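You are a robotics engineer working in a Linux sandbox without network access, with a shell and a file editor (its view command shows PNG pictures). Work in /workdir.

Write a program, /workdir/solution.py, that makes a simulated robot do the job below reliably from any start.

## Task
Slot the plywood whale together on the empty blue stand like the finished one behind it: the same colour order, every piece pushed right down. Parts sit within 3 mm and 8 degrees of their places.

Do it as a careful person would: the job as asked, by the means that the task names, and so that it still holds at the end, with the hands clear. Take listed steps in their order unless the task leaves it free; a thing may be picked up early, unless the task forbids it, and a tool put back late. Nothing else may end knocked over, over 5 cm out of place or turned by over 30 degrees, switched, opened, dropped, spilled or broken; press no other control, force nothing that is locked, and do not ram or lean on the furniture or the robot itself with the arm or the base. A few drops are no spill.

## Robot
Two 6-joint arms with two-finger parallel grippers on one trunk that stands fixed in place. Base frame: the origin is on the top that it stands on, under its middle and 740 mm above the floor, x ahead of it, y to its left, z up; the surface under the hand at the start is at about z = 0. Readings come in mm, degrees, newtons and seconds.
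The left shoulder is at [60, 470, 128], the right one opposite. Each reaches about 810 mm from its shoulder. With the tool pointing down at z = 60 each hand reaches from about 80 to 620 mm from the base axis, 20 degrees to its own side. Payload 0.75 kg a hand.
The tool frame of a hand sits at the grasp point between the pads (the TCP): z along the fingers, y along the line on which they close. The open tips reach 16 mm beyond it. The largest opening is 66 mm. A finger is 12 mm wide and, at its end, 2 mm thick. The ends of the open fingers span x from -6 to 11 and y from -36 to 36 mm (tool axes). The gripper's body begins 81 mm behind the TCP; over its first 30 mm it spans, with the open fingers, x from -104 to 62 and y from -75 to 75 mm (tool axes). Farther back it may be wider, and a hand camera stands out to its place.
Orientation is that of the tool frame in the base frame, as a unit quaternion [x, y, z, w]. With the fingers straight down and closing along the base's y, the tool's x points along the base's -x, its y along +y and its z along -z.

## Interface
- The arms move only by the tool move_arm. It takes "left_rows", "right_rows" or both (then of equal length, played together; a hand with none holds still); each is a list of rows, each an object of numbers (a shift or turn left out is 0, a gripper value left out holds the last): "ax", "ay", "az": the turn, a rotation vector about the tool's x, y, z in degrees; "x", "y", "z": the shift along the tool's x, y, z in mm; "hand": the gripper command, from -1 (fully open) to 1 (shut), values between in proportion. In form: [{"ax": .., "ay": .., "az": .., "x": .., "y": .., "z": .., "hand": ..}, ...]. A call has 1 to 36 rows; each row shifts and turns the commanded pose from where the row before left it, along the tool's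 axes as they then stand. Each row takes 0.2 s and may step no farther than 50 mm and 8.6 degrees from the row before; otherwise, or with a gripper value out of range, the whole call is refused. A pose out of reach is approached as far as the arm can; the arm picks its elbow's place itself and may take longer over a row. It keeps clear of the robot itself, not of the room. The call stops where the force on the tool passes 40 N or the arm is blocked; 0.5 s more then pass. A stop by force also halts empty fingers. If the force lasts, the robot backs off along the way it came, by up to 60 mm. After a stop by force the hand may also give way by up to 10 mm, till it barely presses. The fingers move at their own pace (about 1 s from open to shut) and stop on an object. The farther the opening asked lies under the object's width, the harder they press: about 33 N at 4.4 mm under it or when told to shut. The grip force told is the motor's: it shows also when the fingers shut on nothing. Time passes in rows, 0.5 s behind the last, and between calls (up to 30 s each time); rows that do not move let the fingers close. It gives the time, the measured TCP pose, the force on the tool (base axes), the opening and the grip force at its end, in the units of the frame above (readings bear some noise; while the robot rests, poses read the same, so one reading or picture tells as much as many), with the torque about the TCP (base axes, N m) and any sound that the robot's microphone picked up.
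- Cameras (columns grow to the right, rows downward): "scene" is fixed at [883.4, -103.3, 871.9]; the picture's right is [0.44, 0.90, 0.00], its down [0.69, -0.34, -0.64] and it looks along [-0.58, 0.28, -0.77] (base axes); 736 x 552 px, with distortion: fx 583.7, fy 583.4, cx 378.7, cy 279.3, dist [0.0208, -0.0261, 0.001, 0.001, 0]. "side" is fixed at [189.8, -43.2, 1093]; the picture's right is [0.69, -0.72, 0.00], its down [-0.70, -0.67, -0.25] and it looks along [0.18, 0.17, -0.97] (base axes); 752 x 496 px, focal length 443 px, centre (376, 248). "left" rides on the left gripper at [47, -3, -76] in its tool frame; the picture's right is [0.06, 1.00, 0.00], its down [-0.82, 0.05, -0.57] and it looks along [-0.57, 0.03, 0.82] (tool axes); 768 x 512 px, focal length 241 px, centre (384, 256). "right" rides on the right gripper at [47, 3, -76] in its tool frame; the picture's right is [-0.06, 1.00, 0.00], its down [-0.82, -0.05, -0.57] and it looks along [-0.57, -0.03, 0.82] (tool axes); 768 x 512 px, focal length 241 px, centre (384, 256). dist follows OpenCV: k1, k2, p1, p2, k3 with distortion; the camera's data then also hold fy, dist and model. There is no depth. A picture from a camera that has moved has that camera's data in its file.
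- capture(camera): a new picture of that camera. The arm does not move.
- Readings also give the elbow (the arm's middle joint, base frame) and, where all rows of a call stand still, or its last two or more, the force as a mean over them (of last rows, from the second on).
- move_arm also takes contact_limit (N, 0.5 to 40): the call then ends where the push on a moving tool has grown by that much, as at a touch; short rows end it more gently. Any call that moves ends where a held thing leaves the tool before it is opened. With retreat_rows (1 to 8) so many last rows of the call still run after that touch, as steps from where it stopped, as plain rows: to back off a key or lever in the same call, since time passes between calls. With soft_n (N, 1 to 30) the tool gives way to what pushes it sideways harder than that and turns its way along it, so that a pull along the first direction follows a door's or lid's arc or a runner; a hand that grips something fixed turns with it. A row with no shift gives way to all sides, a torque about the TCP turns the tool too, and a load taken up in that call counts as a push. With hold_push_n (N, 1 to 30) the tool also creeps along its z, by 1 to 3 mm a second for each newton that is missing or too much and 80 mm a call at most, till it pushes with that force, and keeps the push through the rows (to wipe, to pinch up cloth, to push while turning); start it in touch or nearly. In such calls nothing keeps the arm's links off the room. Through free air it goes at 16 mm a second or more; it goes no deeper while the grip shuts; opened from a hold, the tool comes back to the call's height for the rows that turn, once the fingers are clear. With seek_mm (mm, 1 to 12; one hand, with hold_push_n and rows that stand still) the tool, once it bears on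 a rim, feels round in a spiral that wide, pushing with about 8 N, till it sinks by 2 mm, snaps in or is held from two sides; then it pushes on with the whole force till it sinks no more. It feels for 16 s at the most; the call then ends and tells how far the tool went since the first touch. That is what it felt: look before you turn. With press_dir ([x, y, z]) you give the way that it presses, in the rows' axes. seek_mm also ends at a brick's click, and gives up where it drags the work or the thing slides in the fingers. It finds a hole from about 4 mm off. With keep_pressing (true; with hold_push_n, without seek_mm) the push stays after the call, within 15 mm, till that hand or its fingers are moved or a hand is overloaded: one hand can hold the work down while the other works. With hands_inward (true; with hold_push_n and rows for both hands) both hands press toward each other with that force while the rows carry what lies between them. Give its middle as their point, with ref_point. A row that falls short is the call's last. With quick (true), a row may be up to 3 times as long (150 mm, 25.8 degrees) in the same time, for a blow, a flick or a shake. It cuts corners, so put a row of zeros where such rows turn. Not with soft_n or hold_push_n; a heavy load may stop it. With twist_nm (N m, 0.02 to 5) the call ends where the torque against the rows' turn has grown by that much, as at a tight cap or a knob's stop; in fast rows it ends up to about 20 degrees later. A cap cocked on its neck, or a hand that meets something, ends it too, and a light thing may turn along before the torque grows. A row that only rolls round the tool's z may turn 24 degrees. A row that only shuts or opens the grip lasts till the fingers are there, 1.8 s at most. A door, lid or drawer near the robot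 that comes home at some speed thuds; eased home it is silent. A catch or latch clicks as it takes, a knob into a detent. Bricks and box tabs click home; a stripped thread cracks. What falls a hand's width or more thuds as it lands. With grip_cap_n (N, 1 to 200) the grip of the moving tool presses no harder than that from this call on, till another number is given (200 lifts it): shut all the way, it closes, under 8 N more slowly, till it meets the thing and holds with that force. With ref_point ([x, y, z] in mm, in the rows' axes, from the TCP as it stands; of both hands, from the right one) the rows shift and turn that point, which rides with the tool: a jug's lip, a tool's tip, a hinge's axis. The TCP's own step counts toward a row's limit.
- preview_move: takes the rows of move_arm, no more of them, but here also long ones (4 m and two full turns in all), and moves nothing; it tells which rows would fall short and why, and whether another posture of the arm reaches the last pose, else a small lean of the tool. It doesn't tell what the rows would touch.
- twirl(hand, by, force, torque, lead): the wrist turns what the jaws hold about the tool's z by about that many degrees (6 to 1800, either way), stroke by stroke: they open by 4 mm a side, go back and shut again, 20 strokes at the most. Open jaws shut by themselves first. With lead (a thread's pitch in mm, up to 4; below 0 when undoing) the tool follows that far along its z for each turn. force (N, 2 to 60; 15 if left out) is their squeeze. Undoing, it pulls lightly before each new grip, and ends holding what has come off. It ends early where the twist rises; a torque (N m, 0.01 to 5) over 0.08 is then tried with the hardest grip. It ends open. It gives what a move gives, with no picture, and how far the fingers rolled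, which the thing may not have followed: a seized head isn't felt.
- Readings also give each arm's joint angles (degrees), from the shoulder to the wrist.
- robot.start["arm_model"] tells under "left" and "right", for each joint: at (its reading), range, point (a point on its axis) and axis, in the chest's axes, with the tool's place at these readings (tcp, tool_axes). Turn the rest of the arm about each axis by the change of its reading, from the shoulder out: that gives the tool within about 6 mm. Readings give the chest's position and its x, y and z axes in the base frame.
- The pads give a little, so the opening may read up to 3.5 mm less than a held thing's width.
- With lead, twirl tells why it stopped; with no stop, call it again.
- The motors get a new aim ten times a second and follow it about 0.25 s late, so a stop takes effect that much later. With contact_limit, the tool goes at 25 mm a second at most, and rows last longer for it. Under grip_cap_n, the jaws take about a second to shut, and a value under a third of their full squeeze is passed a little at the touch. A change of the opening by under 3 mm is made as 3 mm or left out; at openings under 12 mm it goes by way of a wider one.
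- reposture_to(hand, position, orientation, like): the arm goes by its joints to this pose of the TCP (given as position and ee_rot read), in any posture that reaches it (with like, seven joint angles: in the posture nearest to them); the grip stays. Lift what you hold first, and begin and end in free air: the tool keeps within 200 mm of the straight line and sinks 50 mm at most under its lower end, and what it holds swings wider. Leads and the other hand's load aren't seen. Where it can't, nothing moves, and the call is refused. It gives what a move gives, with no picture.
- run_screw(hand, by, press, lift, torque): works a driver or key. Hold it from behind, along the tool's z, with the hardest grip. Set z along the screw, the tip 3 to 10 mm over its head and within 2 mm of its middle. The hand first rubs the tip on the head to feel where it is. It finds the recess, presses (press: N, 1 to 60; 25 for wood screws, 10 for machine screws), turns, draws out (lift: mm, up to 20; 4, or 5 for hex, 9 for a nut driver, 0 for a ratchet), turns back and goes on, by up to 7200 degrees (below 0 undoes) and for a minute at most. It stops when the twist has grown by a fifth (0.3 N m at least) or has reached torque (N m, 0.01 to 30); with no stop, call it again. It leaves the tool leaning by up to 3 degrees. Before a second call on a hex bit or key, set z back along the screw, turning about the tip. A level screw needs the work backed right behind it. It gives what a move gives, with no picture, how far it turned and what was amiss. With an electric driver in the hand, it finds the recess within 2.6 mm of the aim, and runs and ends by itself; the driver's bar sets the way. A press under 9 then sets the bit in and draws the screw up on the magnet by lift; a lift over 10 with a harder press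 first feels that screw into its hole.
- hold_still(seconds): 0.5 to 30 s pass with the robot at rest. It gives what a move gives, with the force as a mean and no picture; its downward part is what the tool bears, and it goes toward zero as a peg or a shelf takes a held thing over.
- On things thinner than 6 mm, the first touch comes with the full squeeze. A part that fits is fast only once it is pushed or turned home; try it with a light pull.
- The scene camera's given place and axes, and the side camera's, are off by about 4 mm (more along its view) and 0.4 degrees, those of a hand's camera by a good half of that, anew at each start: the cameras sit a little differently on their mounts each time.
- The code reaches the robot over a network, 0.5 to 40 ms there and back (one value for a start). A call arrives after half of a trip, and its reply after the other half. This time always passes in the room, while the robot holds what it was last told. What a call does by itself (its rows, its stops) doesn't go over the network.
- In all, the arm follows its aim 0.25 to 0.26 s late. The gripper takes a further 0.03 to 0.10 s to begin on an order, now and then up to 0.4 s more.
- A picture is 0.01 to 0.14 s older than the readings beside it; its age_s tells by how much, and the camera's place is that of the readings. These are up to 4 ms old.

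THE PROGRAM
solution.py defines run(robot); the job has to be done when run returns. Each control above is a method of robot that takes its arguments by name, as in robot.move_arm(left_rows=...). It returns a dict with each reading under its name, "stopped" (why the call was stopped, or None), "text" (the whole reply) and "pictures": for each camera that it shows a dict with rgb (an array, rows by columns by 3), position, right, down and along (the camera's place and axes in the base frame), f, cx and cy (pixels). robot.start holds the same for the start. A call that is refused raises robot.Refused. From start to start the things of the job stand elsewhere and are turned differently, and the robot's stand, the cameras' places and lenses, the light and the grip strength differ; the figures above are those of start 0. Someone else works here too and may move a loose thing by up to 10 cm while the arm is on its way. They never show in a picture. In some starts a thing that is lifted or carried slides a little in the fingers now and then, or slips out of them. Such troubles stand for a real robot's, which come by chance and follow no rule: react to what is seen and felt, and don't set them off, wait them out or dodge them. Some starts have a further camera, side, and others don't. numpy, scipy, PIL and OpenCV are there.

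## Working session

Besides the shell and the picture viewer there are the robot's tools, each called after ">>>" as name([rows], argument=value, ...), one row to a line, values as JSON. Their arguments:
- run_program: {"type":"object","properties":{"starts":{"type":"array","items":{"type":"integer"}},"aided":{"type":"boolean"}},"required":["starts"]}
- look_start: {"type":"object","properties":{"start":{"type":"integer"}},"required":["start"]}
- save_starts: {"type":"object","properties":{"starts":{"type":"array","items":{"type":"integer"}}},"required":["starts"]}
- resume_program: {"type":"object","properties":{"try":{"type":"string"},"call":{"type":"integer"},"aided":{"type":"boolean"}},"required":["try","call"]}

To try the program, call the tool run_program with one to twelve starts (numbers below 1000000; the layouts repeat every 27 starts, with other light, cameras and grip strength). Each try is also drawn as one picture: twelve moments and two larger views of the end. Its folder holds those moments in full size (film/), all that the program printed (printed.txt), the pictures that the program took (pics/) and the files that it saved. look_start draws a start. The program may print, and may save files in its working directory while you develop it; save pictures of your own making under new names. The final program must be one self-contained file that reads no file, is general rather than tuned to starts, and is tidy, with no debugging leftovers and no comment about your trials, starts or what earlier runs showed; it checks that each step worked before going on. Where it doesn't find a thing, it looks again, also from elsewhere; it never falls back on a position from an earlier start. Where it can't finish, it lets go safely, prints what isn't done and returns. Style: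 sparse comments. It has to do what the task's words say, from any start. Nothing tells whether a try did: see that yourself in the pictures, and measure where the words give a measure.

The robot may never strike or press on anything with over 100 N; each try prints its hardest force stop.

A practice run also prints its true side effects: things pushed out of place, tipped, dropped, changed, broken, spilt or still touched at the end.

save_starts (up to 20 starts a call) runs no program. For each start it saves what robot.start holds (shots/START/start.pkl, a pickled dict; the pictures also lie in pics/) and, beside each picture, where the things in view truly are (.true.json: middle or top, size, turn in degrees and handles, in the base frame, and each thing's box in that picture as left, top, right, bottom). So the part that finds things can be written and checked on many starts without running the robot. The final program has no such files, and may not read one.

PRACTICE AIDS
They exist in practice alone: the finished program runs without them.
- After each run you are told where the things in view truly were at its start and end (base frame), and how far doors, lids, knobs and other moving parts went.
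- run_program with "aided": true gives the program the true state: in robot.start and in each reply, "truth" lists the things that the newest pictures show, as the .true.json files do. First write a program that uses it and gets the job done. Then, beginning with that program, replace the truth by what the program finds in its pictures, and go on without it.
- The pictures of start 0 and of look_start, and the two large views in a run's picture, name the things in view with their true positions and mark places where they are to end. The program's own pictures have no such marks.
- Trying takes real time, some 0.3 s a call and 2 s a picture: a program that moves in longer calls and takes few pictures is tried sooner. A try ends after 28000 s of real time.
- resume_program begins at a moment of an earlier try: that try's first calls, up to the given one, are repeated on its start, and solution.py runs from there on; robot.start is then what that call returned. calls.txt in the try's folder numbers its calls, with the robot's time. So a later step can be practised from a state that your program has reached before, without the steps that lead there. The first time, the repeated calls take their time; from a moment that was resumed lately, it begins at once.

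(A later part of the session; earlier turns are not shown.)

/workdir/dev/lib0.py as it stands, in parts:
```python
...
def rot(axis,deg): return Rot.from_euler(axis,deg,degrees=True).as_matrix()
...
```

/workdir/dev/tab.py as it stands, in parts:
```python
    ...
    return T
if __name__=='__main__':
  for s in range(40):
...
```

View /workdir/dev/a.png

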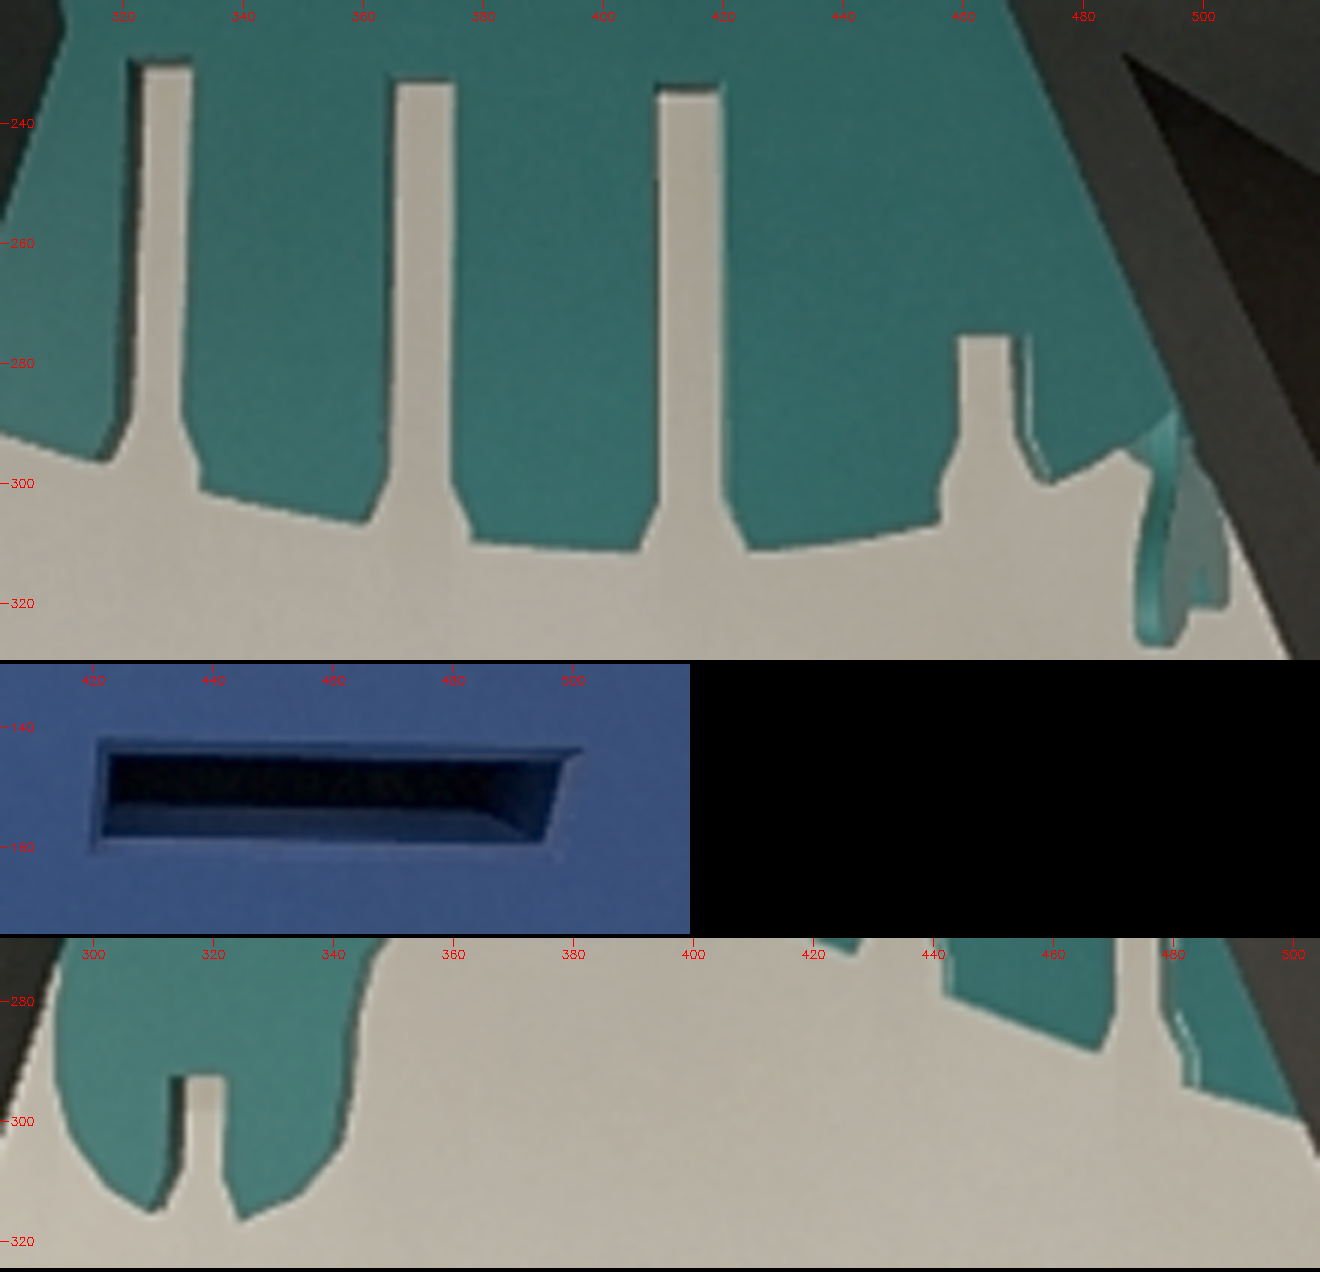

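```bash
cd /workdir; cat > dev/colstat.py <<'E'
import pickle,numpy as np,cv2,sys
sys.path.insert(0,'dev'); from tab import truth
def proj(p,P):
    Q=(P-p['position'])@np.array([p['right'],p['down'],p['along']]).T
    x=Q[:,:2]/Q[:,2:]
    if 'dist' in p:
        k1,k2,p1,p2,k3=p['dist']; r=(x**2).sum(1,keepdims=True); x=x*(1+k1*r+k2*r*r)
    return x*p['f']+[p['cx'],p['cy']]
for s in range(0,40,2):
    d=pickle.load(open(f'shots/{s}/start.pkl','rb')); out=[]
    for c,p in d['pictures'].items():
        im=p['rgb']; hsv=cv2.cvtColor(im.astype('float32')/255,cv2.COLOR_RGB2HSV)
        m=(hsv[...,0]>30)&(hsv[...,0]<70)&(hsv[...,1]>.3)&(hsv[...,2]>.2)
        t=np.median(im[m],0); g=(hsv[...,1]<.25)&(hsv[...,2]>.4)&(hsv[...,2]<.95); w=np.median(im[g],0)
        b=(hsv[...,0]>205)&(hsv[...,0]<240)&(hsv[...,1]>.55)&(hsv[...,2]>.15); bb=np.median(im[b],0) if b.sum()>50 else np.zeros(3)
        out.append(f"{c[:2]} T{t.astype(int)} W{w.astype(int)} B{bb.astype(int)}")
    print(s,' '.join(out[:3]), d['pictures']['left']['f'],d['pictures']['left']['rgb'].shape[:2], d['pictures']['scene'].get('model'))
E
python3 dev/colstat.py; python3 - <<'E'
import pickle,numpy as np
from scipy.spatial.transform import Rotation as Rot
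for s in (0,1,2,3,4,5):
    d=pickle.load(open(f'/workdir/shots/{s}/start.pkl','rb'))
    for h in ('left','right'):
        p=d['pictures'][h]; R=Rot.from_quat(d[h+'_ee_rot']).as_matrix()
        print(s,h,np.round(R.T@(p['position']-d[h+'_position']),1),np.round(R.T@p['right'],3),np.round(R.T@p['along'],3),p['f'],p['cx'],p['cy'])
E
```

```text
0 sc T[152 138  86] W[150 150 152] B[ 37  65 127] ri T[141 127  77] W[153 154 156] B[ 41  65 119] le T[172 149  89] W[183 177 174] B[ 41  67 123] 240.7 (512, 768) radial
2 sc T[116  95  53] W[144 132 117] B[29 46 78] ri T[128 109  62] W[152 145 129] B[29 46 80] le T[111  96  54] W[143 137 122] B[18 30 53] 240.7 (512, 768) radial
4 sc T[150 132  82] W[149 143 142] B[ 35  57 108] ri T[151 138  86] W[159 160 161] B[0 0 0] le T[160 139  90] W[172 163 168] B[ 42  67 130] 240.7 (512, 768) radial
6 sc T[149 134  82] W[138 137 136] B[ 39  67 126] ri T[160 135  83] W[148 138 134] B[0 0 0] le T[132 116  71] W[144 143 144] B[29 50 94] 240.7 (512, 768) radial
8 sc T[140 125  78] W[132 130 130] B[ 32  56 107] ri T[123 113  72] W[146 150 152] B[ 35  57 107] le T[119 109  71] W[151 154 159] B[ 29  51 101] 240.7 (512, 768) radial
10 sc T[124 119  78] W[164 173 176] B[ 32  57 108] ri T[133 112  68] W[167 156 147] B[31 47 86] le T[130 113  69] W[155 148 140] B[25 39 71] 240.7 (512, 768) radial
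12 sc T[133 116  71] W[142 138 135] B[ 37  61 108] ri T[125 107  65] W[149 144 143] B[ 43  61 107] le T[137 122  77] W[143 141 145] B[ 30  52 101] 240.7 (512, 768) radial
14 sc T[127 113  69] W[160 159 155] B[ 36  60 109] ri T[140 129  82] W[145 148 145] B[0 0 0] le T[128 114  70] W[159 157 155] B[ 33  55 103] 240.7 (512, 768) radial
16 sc T[143 122  73] W[164 157 157] B[34 53 97] ri T[160 141  88] W[161 158 166] B[ 46  70 129] le T[146 126  77] W[162 158 161] B[ 35  57 109] 240.7 (512, 768) radial
18 sc T[124 108  64] W[127 123 118] B[30 52 98] ri T[133 123  79] W[156 160 163] B[ 43  68 124] le T[131 112  66] W[163 155 148] B[0 0 0] 240.7 (512, 768) radial
20 sc T[113  95  57] W[136 127 121] B[28 46 86] ri T[142 113  67] W[172 153 146] B[ 47  62 107] le T[120 104  64] W[133 129 129] B[27 47 91] 240.7 (512, 768) radial
22 sc T[156 137  83] W[167 162 161] B[ 39  64 116] ri T[170 132  76] W[205 175 166] B[28 37 64] le T[167 149  94] W[193 189 190] B[ 41  66 124] 240.7 (512, 768) radial
24 sc T[145 125  75] W[161 154 146] B[ 39  62 114] ri T[161 139  85] W[169 160 158] B[ 53  75 134] le T[156 133  80] W[168 158 151] B[ 38  60 111] 240.7 (512, 768) radial
26 sc T[108  89  52] W[123 114 107] B[28 44 81] ri T[128 113  68] W[142 139 133] B[23 39 72] le T[147 128  77] W[158 152 143] B[31 51 95] 240.7 (512, 768) radial
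28 sc T[127 109  63] W[140 134 126] B[ 37  59 105] ri T[124 104  61] W[147 140 136] B[20 29 52] le T[124 110  67] W[146 147 147] B[ 36  57 104] 240.7 (512, 768) radial
30 sc T[122 104  61] W[148 141 138] B[29 46 83] ri T[135 120  77] W[160 159 162] B[ 40  60 110] le T[122 103  61] W[149 142 140] B[29 45 82] 240.7 (512, 768) radial
32 sc T[137 118  71] W[130 124 120] B[ 34  57 106] ri T[136 122  75] W[164 164 165] B[ 52  74 129] le T[128 114  72] W[155 153 156] B[ 32  53 102] 240.7 (512, 768) radial
34 sc T[136 111  65] W[150 137 127] B[33 50 89] ri T[132 111  65] W[148 139 134] B[35 52 92] le T[148 131  80] W[156 152 148] B[ 37  61 113] 240.7 (512, 768) radial
36 sc T[166 146  89] W[156 151 151] B[ 42  70 134] ri T[158 138  85] W[166 160 160] B[ 54  76 133] le T[153 135  84] W[176 173 175] B[ 43  67 124] 240.7 (512, 768) radial
38 sc T[114  98  60] W[154 151 153] B[28 41 74] ri T[137 118  72] W[151 148 148] B[ 39  59 103] le T[136 117  70] W[170 166 166] B[34 55 99] 240.7 (512, 768) radial
0 left [ 46.3  -3.1 -74.9] [ 0.06   0.998 -0.001] [-0.573  0.035  0.819] 240.7 384.0 256.0
0 right [ 47.3   2.1 -75.6] [-0.061  0.998 -0.001] [-0.575 -0.035  0.818] 240.7 384.0 256.0
1 left [ 47.3  -2.3 -74.9] [ 0.06   0.998 -0.   ] [-0.574  0.035  0.818] 240.7 384.0 256.0
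1 right [ 46.2   3.1 -75.5] [-0.059  0.998 -0.001] [-0.573 -0.033  0.819] 240.7 384.0 256.0
2 left [ 46.8  -2.6 -75. ] [0.059 0.998 0.   ] [-0.573  0.034  0.819] 240.7 384.0 256.0
2 right [ 46.5   2.5 -75.3] [-0.062  0.998  0.001] [-0.574 -0.036  0.818] 240.7 384.0 256.0
3 left [ 47.2  -3.2 -74.9] [ 0.061  0.998 -0.001] [-0.574  0.035  0.818] 240.7 384.0 256.0
3 right [ 47.    3.5 -75.5] [-0.059  0.998  0.   ] [-0.573 -0.034  0.819] 240.7 384.0 256.0
4 left [ 46.7  -2.2 -75.4] [0.061 0.998 0.   ] [-0.572  0.035  0.819] 240.7 384.0 256.0
4 right [ 46.7   2.5 -75.7] [-0.061  0.998  0.   ] [-0.573 -0.035  0.819] 240.7 384.0 256.0
5 left [ 47.2  -2.6 -75.1] [ 0.057  0.998 -0.   ] [-0.575  0.033  0.818] 240.7 384.0 256.0
5 right [ 46.6   3.  -75.3] [-0.062  0.998 -0.001] [-0.574 -0.035  0.818] 240.7 384.0 256.0
```

```bash
cd /workdir; mkdir -p src; cat > src/a_geom.py <<'E'
import cv2
import numpy as np
from scipy import ndimage
from scipy.optimize import linear_sum_assignment
from scipy.spatial.transform import Rotation


# ---------------------------------------------------------------- frames

def frame(p=(0, 0, 0), R=np.eye(3)):
    T = np.eye(4)
    T[:3, :3], T[:3, 3] = R, p
    return T


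def shift(x=0.0, y=0.0, z=0.0):
    return frame((x, y, z))


def turn(axis, degrees):
    return frame(R=Rotation.from_euler(axis, degrees, degrees=True).as_matrix())


def inv(T):
    return frame(-T[:3, :3].T @ T[:3, 3], T[:3, :3].T)


def apply(T, points):
    return np.asarray(points, float) @ T[:3, :3].T + T[:3, 3]


def from_vec(v):
    """Six numbers (a shift in mm, a rotation vector in degrees) as a frame."""
    return frame(v[:3], Rotation.from_rotvec(v[3:], degrees=True).as_matrix())


def to_vec(T):
    return np.r_[T[:3, 3], Rotation.from_matrix(T[:3, :3]).as_rotvec(degrees=True)]


def heading(T):
    return np.degrees(np.arctan2(T[1, 0], T[0, 0]))


def on_table(x, y, yaw):
    return shift(x, y) @ turn("z", yaw)


def unit(v):
    return v / np.maximum(np.linalg.norm(v, axis=-1, keepdims=True), 1e-9)
E
cat > src/b_shape.py <<'E'


# ---------------------------------------------------------------- shapes

class Shape:
    """An extruded outline: an upright plate (x, z) or a slab that lies flat (x, y)."""
    CELL, RIM = 0.5, 12.0

    def __init__(self, outline, thick, upright=True, bevel=0.3):
        poly = np.array(outline, float)
        if cv2.contourArea(poly.astype(np.float32), oriented=True) < 0:
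            poly = poly[::-1]
        self.poly, self.half, self.bevel = poly, thick / 2, bevel
        self.place = turn("x", 90) if upright else shift(z=thick / 2)
        sides = np.roll(poly, -1, 0) - poly
        self.side_normal = unit(sides[:, ::-1] * [1, -1])
        before = np.roll(sides, 1, 0)
        self.convex = before[:, 0] * sides[:, 1] - before[:, 1] * sides[:, 0] > 0
        ends = np.cumsum(np.linalg.norm(sides, axis=1))
        along = np.arange(0.6, ends[-1], 1.25)
        k = np.searchsorted(ends, along)
        self.rim = poly[k] + sides[k] - unit(sides[k]) * (ends[k] - along)[:, None]
        self.rim_normal = self.side_normal[k]
        self.low, self.high = poly.min(0), poly.max(0)
        size = np.ceil((self.high - self.low + 2 * self.RIM) / self.CELL).astype(int)
        mask = np.zeros(size[::-1], np.uint8)
        cv2.fillPoly(mask, [np.round(self.cells(poly) * 16).astype(np.int32)], 1, shift=4)
        self.field = (ndimage.distance_transform_edt(mask == 0) - ndimage.distance_transform_edt(mask)) * self.CELL

    def cells(self, uv):
        return (uv - self.low + self.RIM) / self.CELL

    def outside(self, uv):
        """Signed distance from the outline."""
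        c = self.cells(uv)
        k = np.clip(np.round(c), 0, np.array(self.field.shape[::-1]) - 1).astype(int)
        return self.field[k[..., 1], k[..., 0]] + np.linalg.norm(np.maximum(abs(c - k) - 0.5, 0), axis=-1) * self.CELL

    def distance(self, points):
        p = apply(inv(self.place), points)
        d = np.stack([self.outside(p[..., :2]), abs(p[..., 2]) - self.half], -1)
        return np.linalg.norm(np.maximum(d, 0), axis=-1) + np.minimum(d.max(-1), 0)

    def inner_points(self, pitch, margin):
        grid = np.mgrid[self.low[0]:self.high[0]:pitch, self.low[1]:self.high[1]:pitch].reshape(2, -1).T + pitch / 2
        return grid[self.outside(grid) < -margin]

    def contour(self, eye):
        """Points of the silhouette seen from eye, with the surface normals there."""
        eye = apply(inv(self.place), eye)
        facing = ((eye[:2] - self.rim) * self.rim_normal).sum(1) > 0
        points, tangents, outward = [], [], []
        for s in (-1, 1):
            k = facing != (s * eye[2] > self.half)
            n, one = self.rim_normal[k], np.ones((k.sum(), 1))
            points.append(np.hstack([self.rim[k] - self.bevel * n, one * s * (self.half - self.bevel)]))
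            tangents.append(np.hstack([n[:, ::-1] * [-1, 1], 0 * one]))
            outward.append(np.hstack([n, s * one]))
        facing = ((eye[:2] - self.poly) * self.side_normal).sum(1) > 0
        k = self.convex & (facing != np.roll(facing, 1))
        n, one = unit(self.side_normal + np.roll(self.side_normal, 1, 0))[k], np.ones((k.sum(), 1))
        for w in np.linspace(-1, 1, int(self.half * 1.4)) * (self.half - 1.2 - self.bevel):
            points.append(np.hstack([self.poly[k] - self.bevel * n, w * one]))
            tangents.append(one * [0, 0, 1])
            outward.append(np.hstack([n, 0 * one]))
        points, tangents, outward = map(np.vstack, (points, tangents, outward))
        normals = unit(np.cross(tangents, points - eye))
        normals *= np.sign((normals * outward).sum(1))[:, None]
        R = self.place[:3, :3]
        return apply(self.place, points + self.bevel * normals), normals @ R.T

    def hit(self, eye, points):
        """Where the rays from eye through the points first enter the shape (1: at the point)."""
        back = inv(self.place)
        eye = apply(back, eye)
        rays = apply(back, points) - eye
        with np.errstate(divide="ignore", invalid="ignore"):
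            a, b = (np.r_[self.low, -self.half] - eye) / rays, (np.r_[self.high, self.half] - eye) / rays
        t, end = np.maximum(np.minimum(a, b).max(1), 0), np.maximum(a, b).min(1)
        found = np.full(len(rays), np.inf)
        speed = np.linalg.norm(rays[:, :2], axis=1) + 1e-6
        live = np.flatnonzero(t <= end)
        for _ in range(40):
            if not len(live):
                break
            d = self.outside(eye[:2] + rays[live, :2] * t[live, None])
            found[live[d < 0]] = t[live[d < 0]]
            t[live] += np.maximum(d, 0.7) / speed[live]
            live = live[(d >= 0) & (t[live] <= end[live])]
        return found


def rounded_box(length, width, radius):
    arc = np.radians(np.linspace(0, 90, 5))
    corner = np.c_[length / 2 - radius + radius * np.cos(arc), width / 2 - radius + radius * np.sin(arc)]
    return np.vstack([corner, corner[::-1] * [-1, 1], -corner, corner[::-1] * [1, -1]])
E
cat > src/d_vision.py <<'E'


# ---------------------------------------------------------------- seeing

class Thing:
    """A frame that rides on its parent. rest is where it is expected, give how far off it may be."""

    def __init__(self, name, parent=None, pose=np.eye(4), give=(0,) * 6, shape=None, colour=None):
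        self.name, self.shape, self.colour = name, shape, colour
        self.put(parent, pose, give)

    def put(self, parent, pose, give=None):
        self.parent, self.pose, self.rest = parent, pose.copy(), pose.copy()
        if give is not None:
            self.give = np.array(give, float)

    def world(self):
        return self.pose if self.parent is None else self.parent.world() @ self.pose

    def rides_on(self, other):
        return self is other or (self.parent is not None and self.parent.rides_on(other))


# hue, its spread, least and most saturation, after balancing on the table's colour
COLOURS = {"red": (0, 9, 0.5, 1), "orange": (22, 8, 0.7, 1), "yellow": (46, 9, 0.66, 1), "green": (112, 26, 0.35, 1),
           "teal": (179, 20, 0.25, 1), "blue": (221, 14, 0.42, 1), "purple": (277, 22, 0.3, 1),
           "wood": (26, 8, 0.4, 0.66), "table": (48, 9, 0.33, 0.6), "white": (0, 999, 0, 0.24)}
TABLE_RGB = np.array([1.0, 0.88, 0.535])


def step(x, width):
    return np.clip(0.5 + x / width, 0, 1)


def likeness(rgb, colour):
    """How well balanced pixels (0 to 1) fit a colour's name, from 0 to 1."""
    hsv = cv2.cvtColor(np.ascontiguousarray(rgb, np.float32).reshape(-1, 1, 3), cv2.COLOR_RGB2HSV).reshape(rgb.shape)
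    hue, sat, value = np.moveaxis(hsv, -1, 0)
    if colour == "black":
        return step(0.26 - value, 0.1) * step(0.035 + 0.1 * value - sat * value, 0.025)
    mid, spread, low, high = COLOURS[colour]
    off = abs((hue - mid + 180) % 360 - 180)
    return (step(spread * 1.2 - off, spread * 0.8) * step(sat - low + (low == 0), 0.12) * step(high - sat + (high == 1), 0.1)
            * step(value - (0.3 if colour == "white" else 0.06), 0.06))


class View:
    """One picture, with its camera as a thing."""

    def __init__(self, picture, camera, balance, hidden=None):
        self.camera, self.hidden = camera, hidden
        self.rgb = cv2.GaussianBlur(picture["rgb"].astype(np.float32) * (balance / 255).astype(np.float32), (0, 0), 0.5)
        self.size = np.array(self.rgb.shape[1::-1])
        self.f = np.array([picture["f"], picture.get("fy", picture["f"])])
        self.centre = np.array([picture["cx"], picture["cy"]]) - 0.5
        self.dist = picture.get("dist")
        self.maps = {}

    def pixels(self, local):
        xy = local[..., :2] / np.maximum(local[..., 2:], 1.0)
        if self.dist is not None:
            k1, k2, p1, p2, k3 = self.dist
            r2 = np.minimum((xy ** 2).sum(-1, keepdims=True), 1.5)
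            xy = (xy * (1 + r2 * (k1 + r2 * (k2 + r2 * k3))) + 2 * xy * (xy @ [p2, p1])[..., None] + r2 * [p2, p1])
        return xy * self.f + self.centre

    def project(self, points):
        return self.pixels(apply(inv(self.camera.world()), points))

    def shows(self, px, margin=3):
        inside = ((px > margin) & (px < self.size - 1 - margin)).all(-1)
        return inside if self.hidden is None else inside & (self.sample(self.hidden, px) < 0.5)

    @staticmethod
    def sample(image, px):
        flat = np.clip(px, -1e4, 1e4).reshape(-1, 2).astype(np.float32)
        count = len(flat)
        flat = np.vstack([flat, np.zeros((1024 - count % 1024, 2), np.float32)]).reshape(-1, 1024, 2)
        out = cv2.remap(image, flat, None, cv2.INTER_LINEAR, borderMode=cv2.BORDER_REPLICATE)
        return out.reshape((-1,) + image.shape[2:])[:count].reshape(px.shape[:-1] + image.shape[2:])

    def like(self, colour):
        if colour not in self.maps:
            self.maps[colour] = likeness(self.rgb, colour).astype(np.float32)
        return self.maps[colour]

    def first_hits(self, points, things):
        """For the rays through the points: how far along them each thing is met."""
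        eye = self.camera.world()[:3, 3]
        backs = [inv(t.world()) for t in things]
        return np.array([t.shape.hit(apply(b, eye), apply(b, points)) for t, b in zip(things, backs)])

    def outline(self, thing, scene):
        """The thing's visible silhouette: its own points, their pixels, the normals, what lies behind."""
        T, camera = thing.world(), self.camera.world()
        own, normals = thing.shape.contour(apply(inv(T), camera[:3, 3]))
        local, normals = apply(inv(camera) @ T, own), normals @ (inv(camera) @ T)[:3, :3].T
        px = self.pixels(local)
        across = unit(normals[:, :2])
        keep = np.flatnonzero((local[:, 2] > 15) & self.shows(px + 3 * across) & self.shows(px - 3 * across))
        _, first = np.unique(np.c_[px[keep] // 2.5, across[keep] > 0.01], axis=0, return_index=True)
        keep = keep[first]
        own, local, normals, px, across = (a[keep] for a in (own, local, normals, px, across))
        width = local[:, 2:] / self.f[0]
        eye_range = np.linalg.norm(local, axis=1)
        beyond = self.first_hits(apply(camera, local + normals * np.maximum(0.7, 1.5 * width)), scene)
        within = self.first_hits(apply(camera, local - normals * 1.5 * width), scene)
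        others = np.array([t is not thing for t in scene])
        clear = ((beyond.min(0) - 1) * eye_range > -2) & (within[others].min(0, initial=np.inf) > 1 - 2 / eye_range)
        clear &= ~np.isfinite(beyond[~others][0])
        behind = np.where(np.isfinite(beyond.min(0)), np.array([t.colour for t in scene])[beyond.argmin(0)], "")
        return own[clear], px[clear], across[clear], behind[clear]

    def find_edges(self, px, across, colour, behind, reach):
        """How far along each normal the thing's colour ends, and how plain that edge is."""
        offsets = np.arange(-reach - 4, reach + 4.01, 0.5)
        spots = px[:, None] + across[:, None] * offsets[:, None]
        side = across[:, None, ::-1] * [1, -1]
        profile = sum(self.sample(self.rgb, spots + k * side) for k in (-0.8, 0, 0.8)) / 3
        mine = ndimage.uniform_filter1d(likeness(profile, colour), 3, axis=1)
        finger = likeness(profile, "black")
        tone = np.log(profile + 0.06)
        change = tone[:, 4:] - tone[:, :-4]
        change = np.linalg.norm(change - 0.6 * change.mean(-1, keepdims=True), axis=-1)
        k = np.arange(8, len(offsets) - 8)
        strength = change[:, k - 2]
        peak = (strength >= change[:, k - 3]) & (strength > change[:, k - 1])
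        alike = (behind == colour)[:, None]
        score = (peak * np.minimum(strength / 0.2, 1) * (1 + 0.3 * np.minimum(strength, 1)) * mine[:, k - 4]
                 * np.where(alike, 0.6, 1 - 0.9 * mine[:, k + 4]) * (1 - finger[:, k + 5]) * (strength > 0.05))
        best = k[(score * np.exp(-0.5 * (offsets[k] / reach) ** 2)).argmax(1)]
        rows = np.arange(len(px))
        window = profile[rows[:, None], best[:, None] + np.arange(-4, 5)]
        contrast = window[:, 0] - window[:, -1]
        share = ((window - window[:, -1:]) * contrast[:, None]).sum(-1) / ((contrast ** 2).sum(-1)[:, None] + 1e-6)
        fine = 0.5 * (np.clip(share, -0.2, 1.2).sum(1) - 4.5)
        return offsets[best] + np.clip(fine, -1, 1), np.minimum(score[rows, best - 8], 1)


class Fit:
    """Moves the free things, cameras among them, till the silhouettes lie on the pictures' edges."""

    def __init__(self, views, seen, free, scene, reaches=(8, 5, 3, 2)):
        self.free = free
        self.prior = np.concatenate([1 / np.maximum(t.give, 1e-3) ** 2 for t in free])
        for reach in reaches:
            self.marks = []
            for view in views:
                for thing in seen:
                    own, px, across, behind = view.outline(thing, scene)
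                    if len(own):
                        offset, plain = view.find_edges(px, across, thing.colour, behind, reach)
                        self.marks.append((view, thing, own, px + across * offset[:, None], across, plain))
            for scale in (reach / 2, reach / 3, reach / 4):
                self.improve(max(scale, 0.5))

    def improve(self, scale):
        normal = np.diag(self.prior)
        pull = -self.prior * np.concatenate([to_vec(inv(t.rest) @ t.pose) for t in self.free])
        for view, thing, own, found, across, plain in self.marks:
            camera, points = view.camera.world(), apply(thing.world(), own)
            local = apply(inv(camera), points)
            miss = ((found - view.pixels(local)) * across).sum(1)
            slope = across * view.f / local[:, 2:]
            slope = np.c_[slope, -(slope * local[:, :2]).sum(1) / local[:, 2]] @ camera[:3, :3].T
            J = np.zeros((len(own), len(self.prior)))
            for i, node in enumerate(self.free):
                sign = int(thing.rides_on(node)) - int(view.camera.rides_on(node))
                if sign:
                    T = node.world()
                    g = slope @ T[:3, :3]
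                    J[:, 6 * i:6 * i + 6] = sign * np.c_[g, np.radians(np.cross(apply(inv(T), points), g))]
            weight = plain * (plain > 0.15) / (1 + (miss / scale) ** 2) ** 2 / max(1, scale ** 2)
            normal += J.T @ (J * weight[:, None])
            pull += J.T @ (miss * weight)
        self.cov = np.linalg.inv(normal)
        for node, move in zip(self.free, (self.cov @ pull).reshape(-1, 6)):
            node.pose = node.pose @ from_vec(move)

    def support(self, *things, view=None):
        """The share and the number of the things' silhouette points that lie on an edge."""
        good = total = 0
        for v, thing, own, found, across, plain in self.marks:
            if thing in things and view in (None, v):
                miss = ((found - v.project(apply(thing.world(), own))) * across).sum(1)
                good, total = good + ((abs(miss) < 1) & (plain > 0.15)).sum(), total + len(own)
        return good / max(total, 1), good

    def spread(self, node):
        i = 6 * self.free.index(node)
        return np.sqrt(np.diag(self.cov))[i:i + 6]


def table_balance(rgb):
    """Channel gains that give the table its usual colour."""
    rgb, gains = rgb[::4, ::4].astype(np.float32) / 255, np.ones(3)
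    hue, sat, value = np.moveaxis(cv2.cvtColor(rgb, cv2.COLOR_RGB2HSV), -1, 0)
    table = (hue > 33) & (hue < 65) & (sat > 0.28) & (sat < 0.68) & (value > 0.2) & (value < 0.95)
    if table.mean() > 0.03:
        gains = TABLE_RGB / np.median(rgb[table] / rgb[table].sum(1, keepdims=True), axis=0)
    return np.clip(gains / gains.mean(), 0.8, 1.25)


def camera_pose(picture):
    R = np.array([picture["right"], picture["down"], picture["along"]], float).T
    return frame(picture["position"], Rotation.from_matrix(R).as_matrix())
E
cat > dev/dbg.py <<'E'
import cv2,numpy as np
def draw(view,fit=None,things=None,scene=None,sc=2,crop=None):
    im=(np.clip(view.rgb,0,1)**0.8*255).astype('uint8')[:,:,::-1]
    im=cv2.resize(im,None,fx=sc,fy=sc,interpolation=cv2.INTER_CUBIC)
    def dot(p,c): cv2.circle(im,(int((p[0]+.5)*sc*16-8),int((p[1]+.5)*sc*16-8)),12,c,-1,cv2.LINE_AA,4)
    if fit is not None:
        for v,thing,own,found,across,plain in fit.marks:
            if v is not view: continue
            W=thing.world(); px=v.project(own@W[:3,:3].T+W[:3,3]); miss=((found-px)*across).sum(1)
            for p,m,q in zip(px,miss,plain): dot(p,(0,255,0) if abs(m)<1 and q>.15 else (0,0,255) if q>.15 else (255,0,255))
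    for t in things or []:
        for p in view.outline(t,scene or things)[1]: dot(p,(255,255,0))
    if crop: im=im[crop[1]*sc:crop[3]*sc,crop[0]*sc:crop[2]*sc]
    return im
def sheet(ims,cols,out):
    H=max(i.shape[0] for i in ims);W=max(i.shape[1] for i in ims)
    ims=[cv2.copyMakeBorder(i,0,H-i.shape[0],0,W-i.shape[1],0) for i in ims]
    while len(ims)%cols: ims.append(ims[0]*0)
    cv2.imwrite(out,np.vstack([np.hstack(ims[i:i+cols]) for i in range(0,len(ims),cols)]))
E
cat > dev/t1.py <<'E'
import sys,pickle,time; sys.path.insert(0,'dev'); from dbg import *
exec(''.join(open(f'src/{n}.py').read() for n in ('a_geom','b_shape','d_vision')))
np.set_printoptions(precision=2,suppress=True,linewidth=170)
start,log=pickle.load(open('runs/005_start2/log.pkl','rb'))
stand=Thing('stand',None,on_table(153,9,-92),shape=Shape(rounded_box(220,90,4),24,False,0.8),colour='blue')
ims=[]
for i,e in enumerate([e for e in log if e[0]=='shot']):
    _,c,p,r,tr,cmd=e
    if i not in (1,7,8,9,10,11,12,13,26,27,28,31,32): continue
    cam=Thing('cam',None,camera_pose(p),(10,10,10,5,5,5))
    v=View(p,cam,table_balance(p['rgb']))
    t=time.time()
    f=Fit([v],[stand],[cam],[stand],(25,20,12,8,5,3,2))
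    tool=frame(r[c+'_position'],Rotation.from_quat(r[c+'_ee_rot']).as_matrix()) if c in('left','right') else cam.rest
    true=cam.pose@inv(cam.rest)@tool
    print(i,c,'tool',tool[:3,3],'err pos',true[:3,3]-tool[:3,3],'rot(base)',Rotation.from_matrix(true[:3,:3]@tool[:3,:3].T).as_rotvec(degrees=True),'sup %.2f %d'%f.support(stand),'sd',f.spread(cam),'%.2fs'%(time.time()-t))
    ims.append(draw(v,f,sc=1,crop=(0,0,768,260)))
sheet(ims[:10],2,'dev/a.png')
E
python3 dev/t1.py
```

```text
1 right tool [230.7 -20.4 192.9] err pos [ 3.75 -5.6   3.88] rot(base) [-0.49  2.91  3.01] sup 1.00 217 sd [3.46 2.37 1.2  0.54 0.55 0.39] 0.03s
7 right tool [151.7   0.1 219.5] err pos [-2.7  -9.67  2.62] rot(base) [-0.67  0.8   3.2 ] sup 0.95 241 sd [2.75 3.69 1.83 0.79 0.43 0.25] 0.03s
8 right tool [170.6   0.2 143.4] err pos [ 5.25 -8.6   3.01] rot(base) [-0.42  3.22  2.58] sup 0.95 339 sd [1.1  1.11 0.57 0.34 0.2  0.15] 0.03s
9 right tool [170.4 -40.4  63.6] err pos [ 4.2  -7.98  2.78] rot(base) [-0.39  2.73  1.81] sup 0.72 297 sd [0.29 0.73 0.24 0.31 0.06 0.06] 0.04s
10 right tool [172.2  38.6  69.3] err pos [ 4.52 -7.1   3.27] rot(base) [-1.02  2.9   2.39] sup 0.82 375 sd [0.51 0.34 0.16 0.15 0.1  0.09] 0.04s
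11 right tool [167.2   1.8 187.5] err pos [ 6.52 -8.47  2.86] rot(base) [-0.59  3.57  3.  ] sup 1.00 295 sd [1.84 1.93 1.01 0.49 0.3  0.2 ] 0.03s
12 right tool [169.6   2.3 190.4] err pos [ 1.31 -6.6   3.17] rot(base) [-0.23  1.87  3.06] sup 0.92 262 sd [3.55 1.85 0.92 0.44 0.66 0.44] 0.03s
13 right tool [169.6   2.2 190.7] err pos [ 1.63 -5.38  3.61] rot(base) [-0.25  2.44  3.01] sup 0.99 281 sd [2.99 1.42 0.46 0.28 0.55 0.39] 0.03s
26 left tool [188.  114.4 235.7] err pos [-0.3  -0.44 -0.94] rot(base) [ 0.56 -1.45  0.96] sup 0.99 263 sd [1.32 2.51 1.43 0.53 0.21 0.16] 0.03s
27 left tool [144.9  19.9 207.4] err pos [-0.72 -2.47  0.3 ] rot(base) [ 0.83 -1.7   0.94] sup 1.00 263 sd [2.41 2.55 1.22 0.57 0.39 0.22] 0.03s
28 left tool [144.2  19.4 208.1] err pos [ 0.33  1.61 -0.92] rot(base) [ 1.13 -1.44  0.93] sup 0.99 227 sd [4.29 2.17 1.45 0.41 0.75 0.55] 0.03s
31 scene tool [-899.1   39.7 1451.6] err pos [ 4.28 -0.35 -3.63] rot(base) [-0.23 -0.33 -0.2 ] sup 0.86 100 sd [9.81 9.69 5.57 0.31 0.32 0.27] 0.02s
32 side tool [   2.3 -248.7 1079.8] err pos [-1.37 -2.6   4.93] rot(base) [ 0.02 -0.02  0.51] sup 1.00 129 sd [9.83 9.54 3.83 0.49 0.51 0.26] 0.02s
```

View /workdir/dev/a.png

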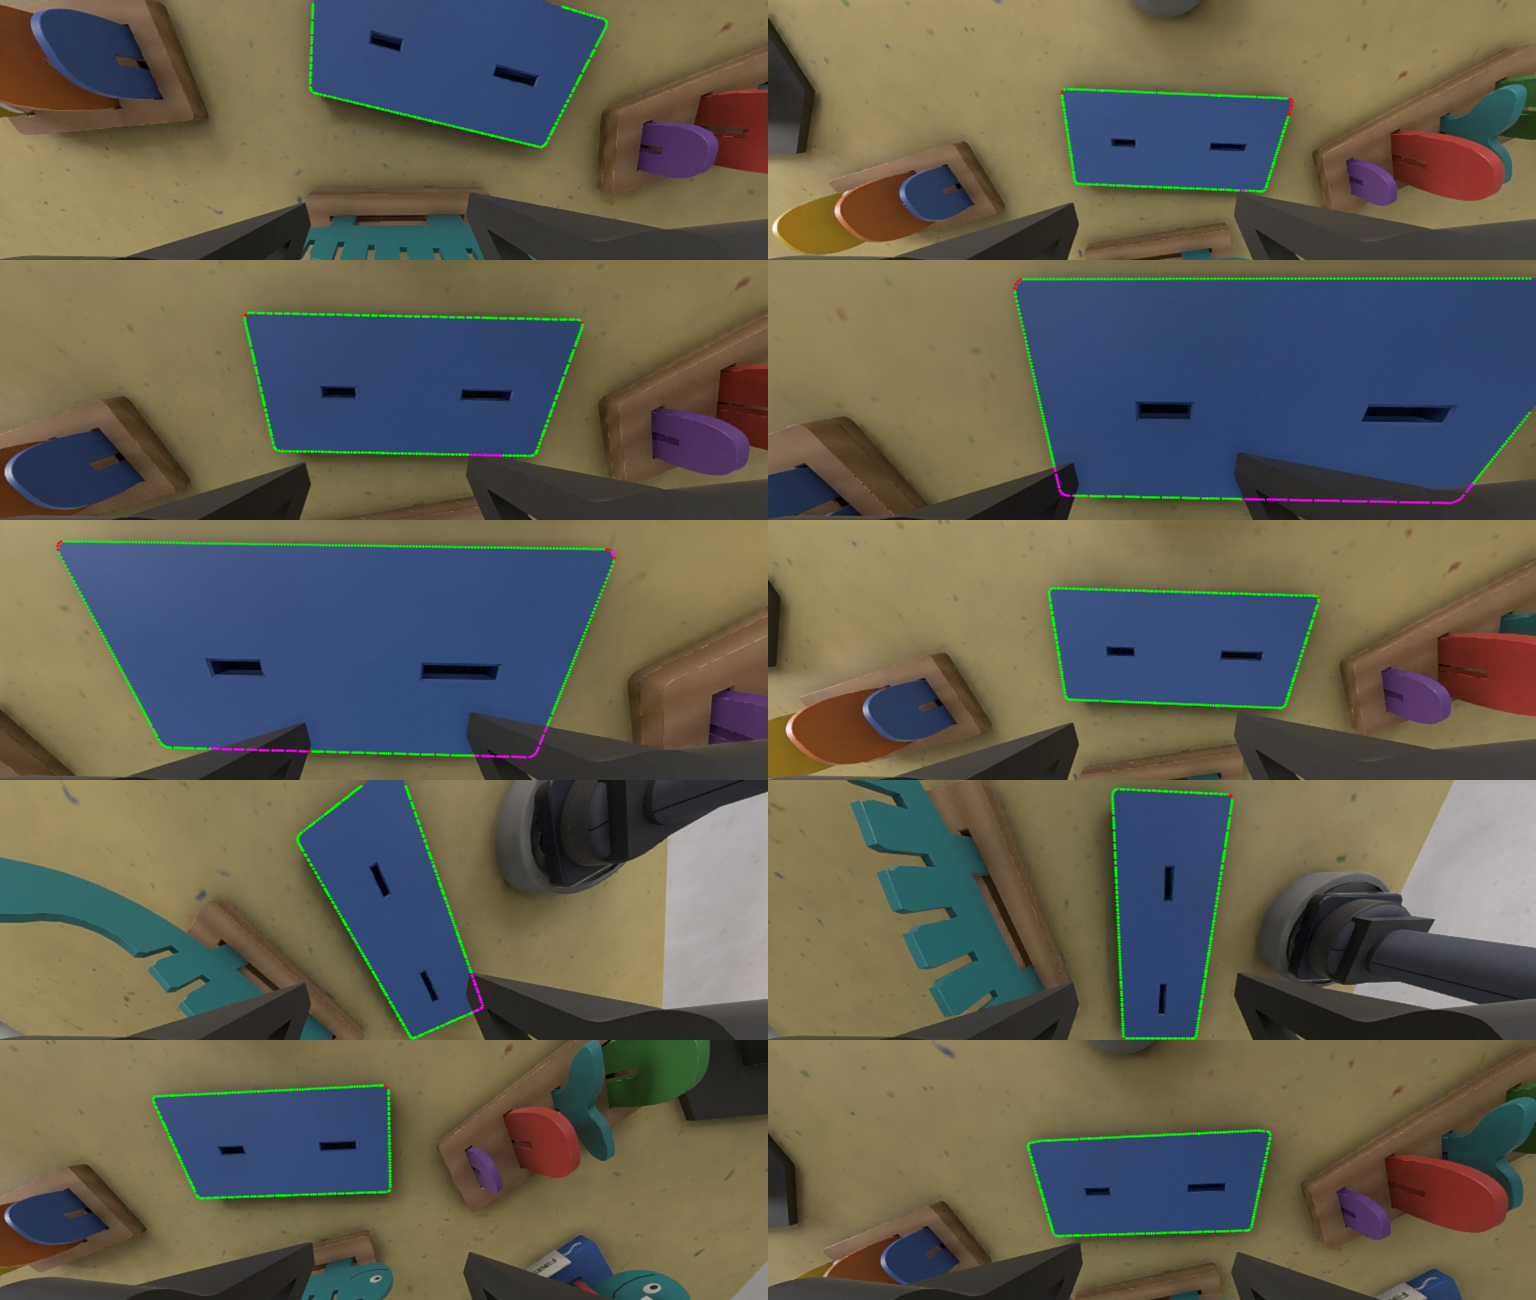

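```bash
cd /workdir; cat > dev/t2.py <<'E'
import sys,pickle,time; sys.path.insert(0,'dev'); from dbg import *
exec(''.join(open(f'src/{n}.py').read() for n in ('a_geom','b_shape','d_vision')))
np.set_printoptions(precision=2,suppress=True,linewidth=170)
start,log=pickle.load(open('runs/005_start2/log.pkl','rb'))
shots=[e for e in log if e[0]=='shot']
stand=Thing('stand',None,on_table(153,9,-92),shape=Shape(rounded_box(220,90,6),24,False,0.8),colour='blue')
rail=Thing('rail',None,on_table(297,-7,-80),shape=Shape(rounded_box(200,56,4),22,False,2),colour='wood')
def rect(v,T,ys,x0,x1,z0,z1,sc):
    X,Z=np.meshgrid(np.arange(x0,x1,1/sc),np.arange(z1,z0,-1/sc))
    px=v.project(apply(T,np.stack([X,X*0+ys,Z],-1)))
    im=(np.clip(v.sample(v.rgb,px),0,1)**.75*255).astype('uint8')[:,:,::-1].copy()
    for x in range(int(np.ceil(x0/20))*20,x1,20): cv2.line(im,(int((x-x0)*sc),0),(int((x-x0)*sc),9999),(0,0,255),1); cv2.putText(im,str(x),(int((x-x0)*sc)+2,12),0,.45,(0,0,255))
    for z in range(int(np.ceil(z0/20))*20,z1,20): cv2.line(im,(0,int((z1-z)*sc)),(9999,int((z1-z)*sc)),(0,0,255),1); cv2.putText(im,str(z),(2,int((z1-z)*sc)-2),0,.45,(0,0,255))
    return im
if __name__=='__main__':
  ims=[]
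  for i in (4,5):
    _,c,p,r,tr,cmd=shots[i]
    tool=frame(r[c+'_position'],Rotation.from_quat(r[c+'_ee_rot']).as_matrix())
    true=frame(tool[:3,3]+[4,-7,3],Rotation.from_rotvec([-.5,2.8,2.8],degrees=True).as_matrix()@tool[:3,:3])
    cam=Thing('cam',None,true@inv(tool)@camera_pose(p),(3,3,3,2,2,2))
    v=View(p,cam,table_balance(p['rgb']))
    f=Fit([v],[stand,rail],[cam],[stand,rail],(20,12,8,5,3,2))
    print(i,to_vec(inv(cam.rest)@cam.pose),f.support(rail))
    ims.append(rect(v,rail.world(),-3,-135,165,0,160,5))
  sheet(ims,1,'dev/a.png')
E
python3 dev/t2.py
```

```text
4 [ 3.39  1.6   8.9   0.37 -3.08 -1.12] (np.float64(0.5816326530612245), np.int64(171))
5 [-0.44 -0.12  9.12  0.53 -4.09 -2.08] (np.float64(0.7234726688102894), np.int64(225))
```

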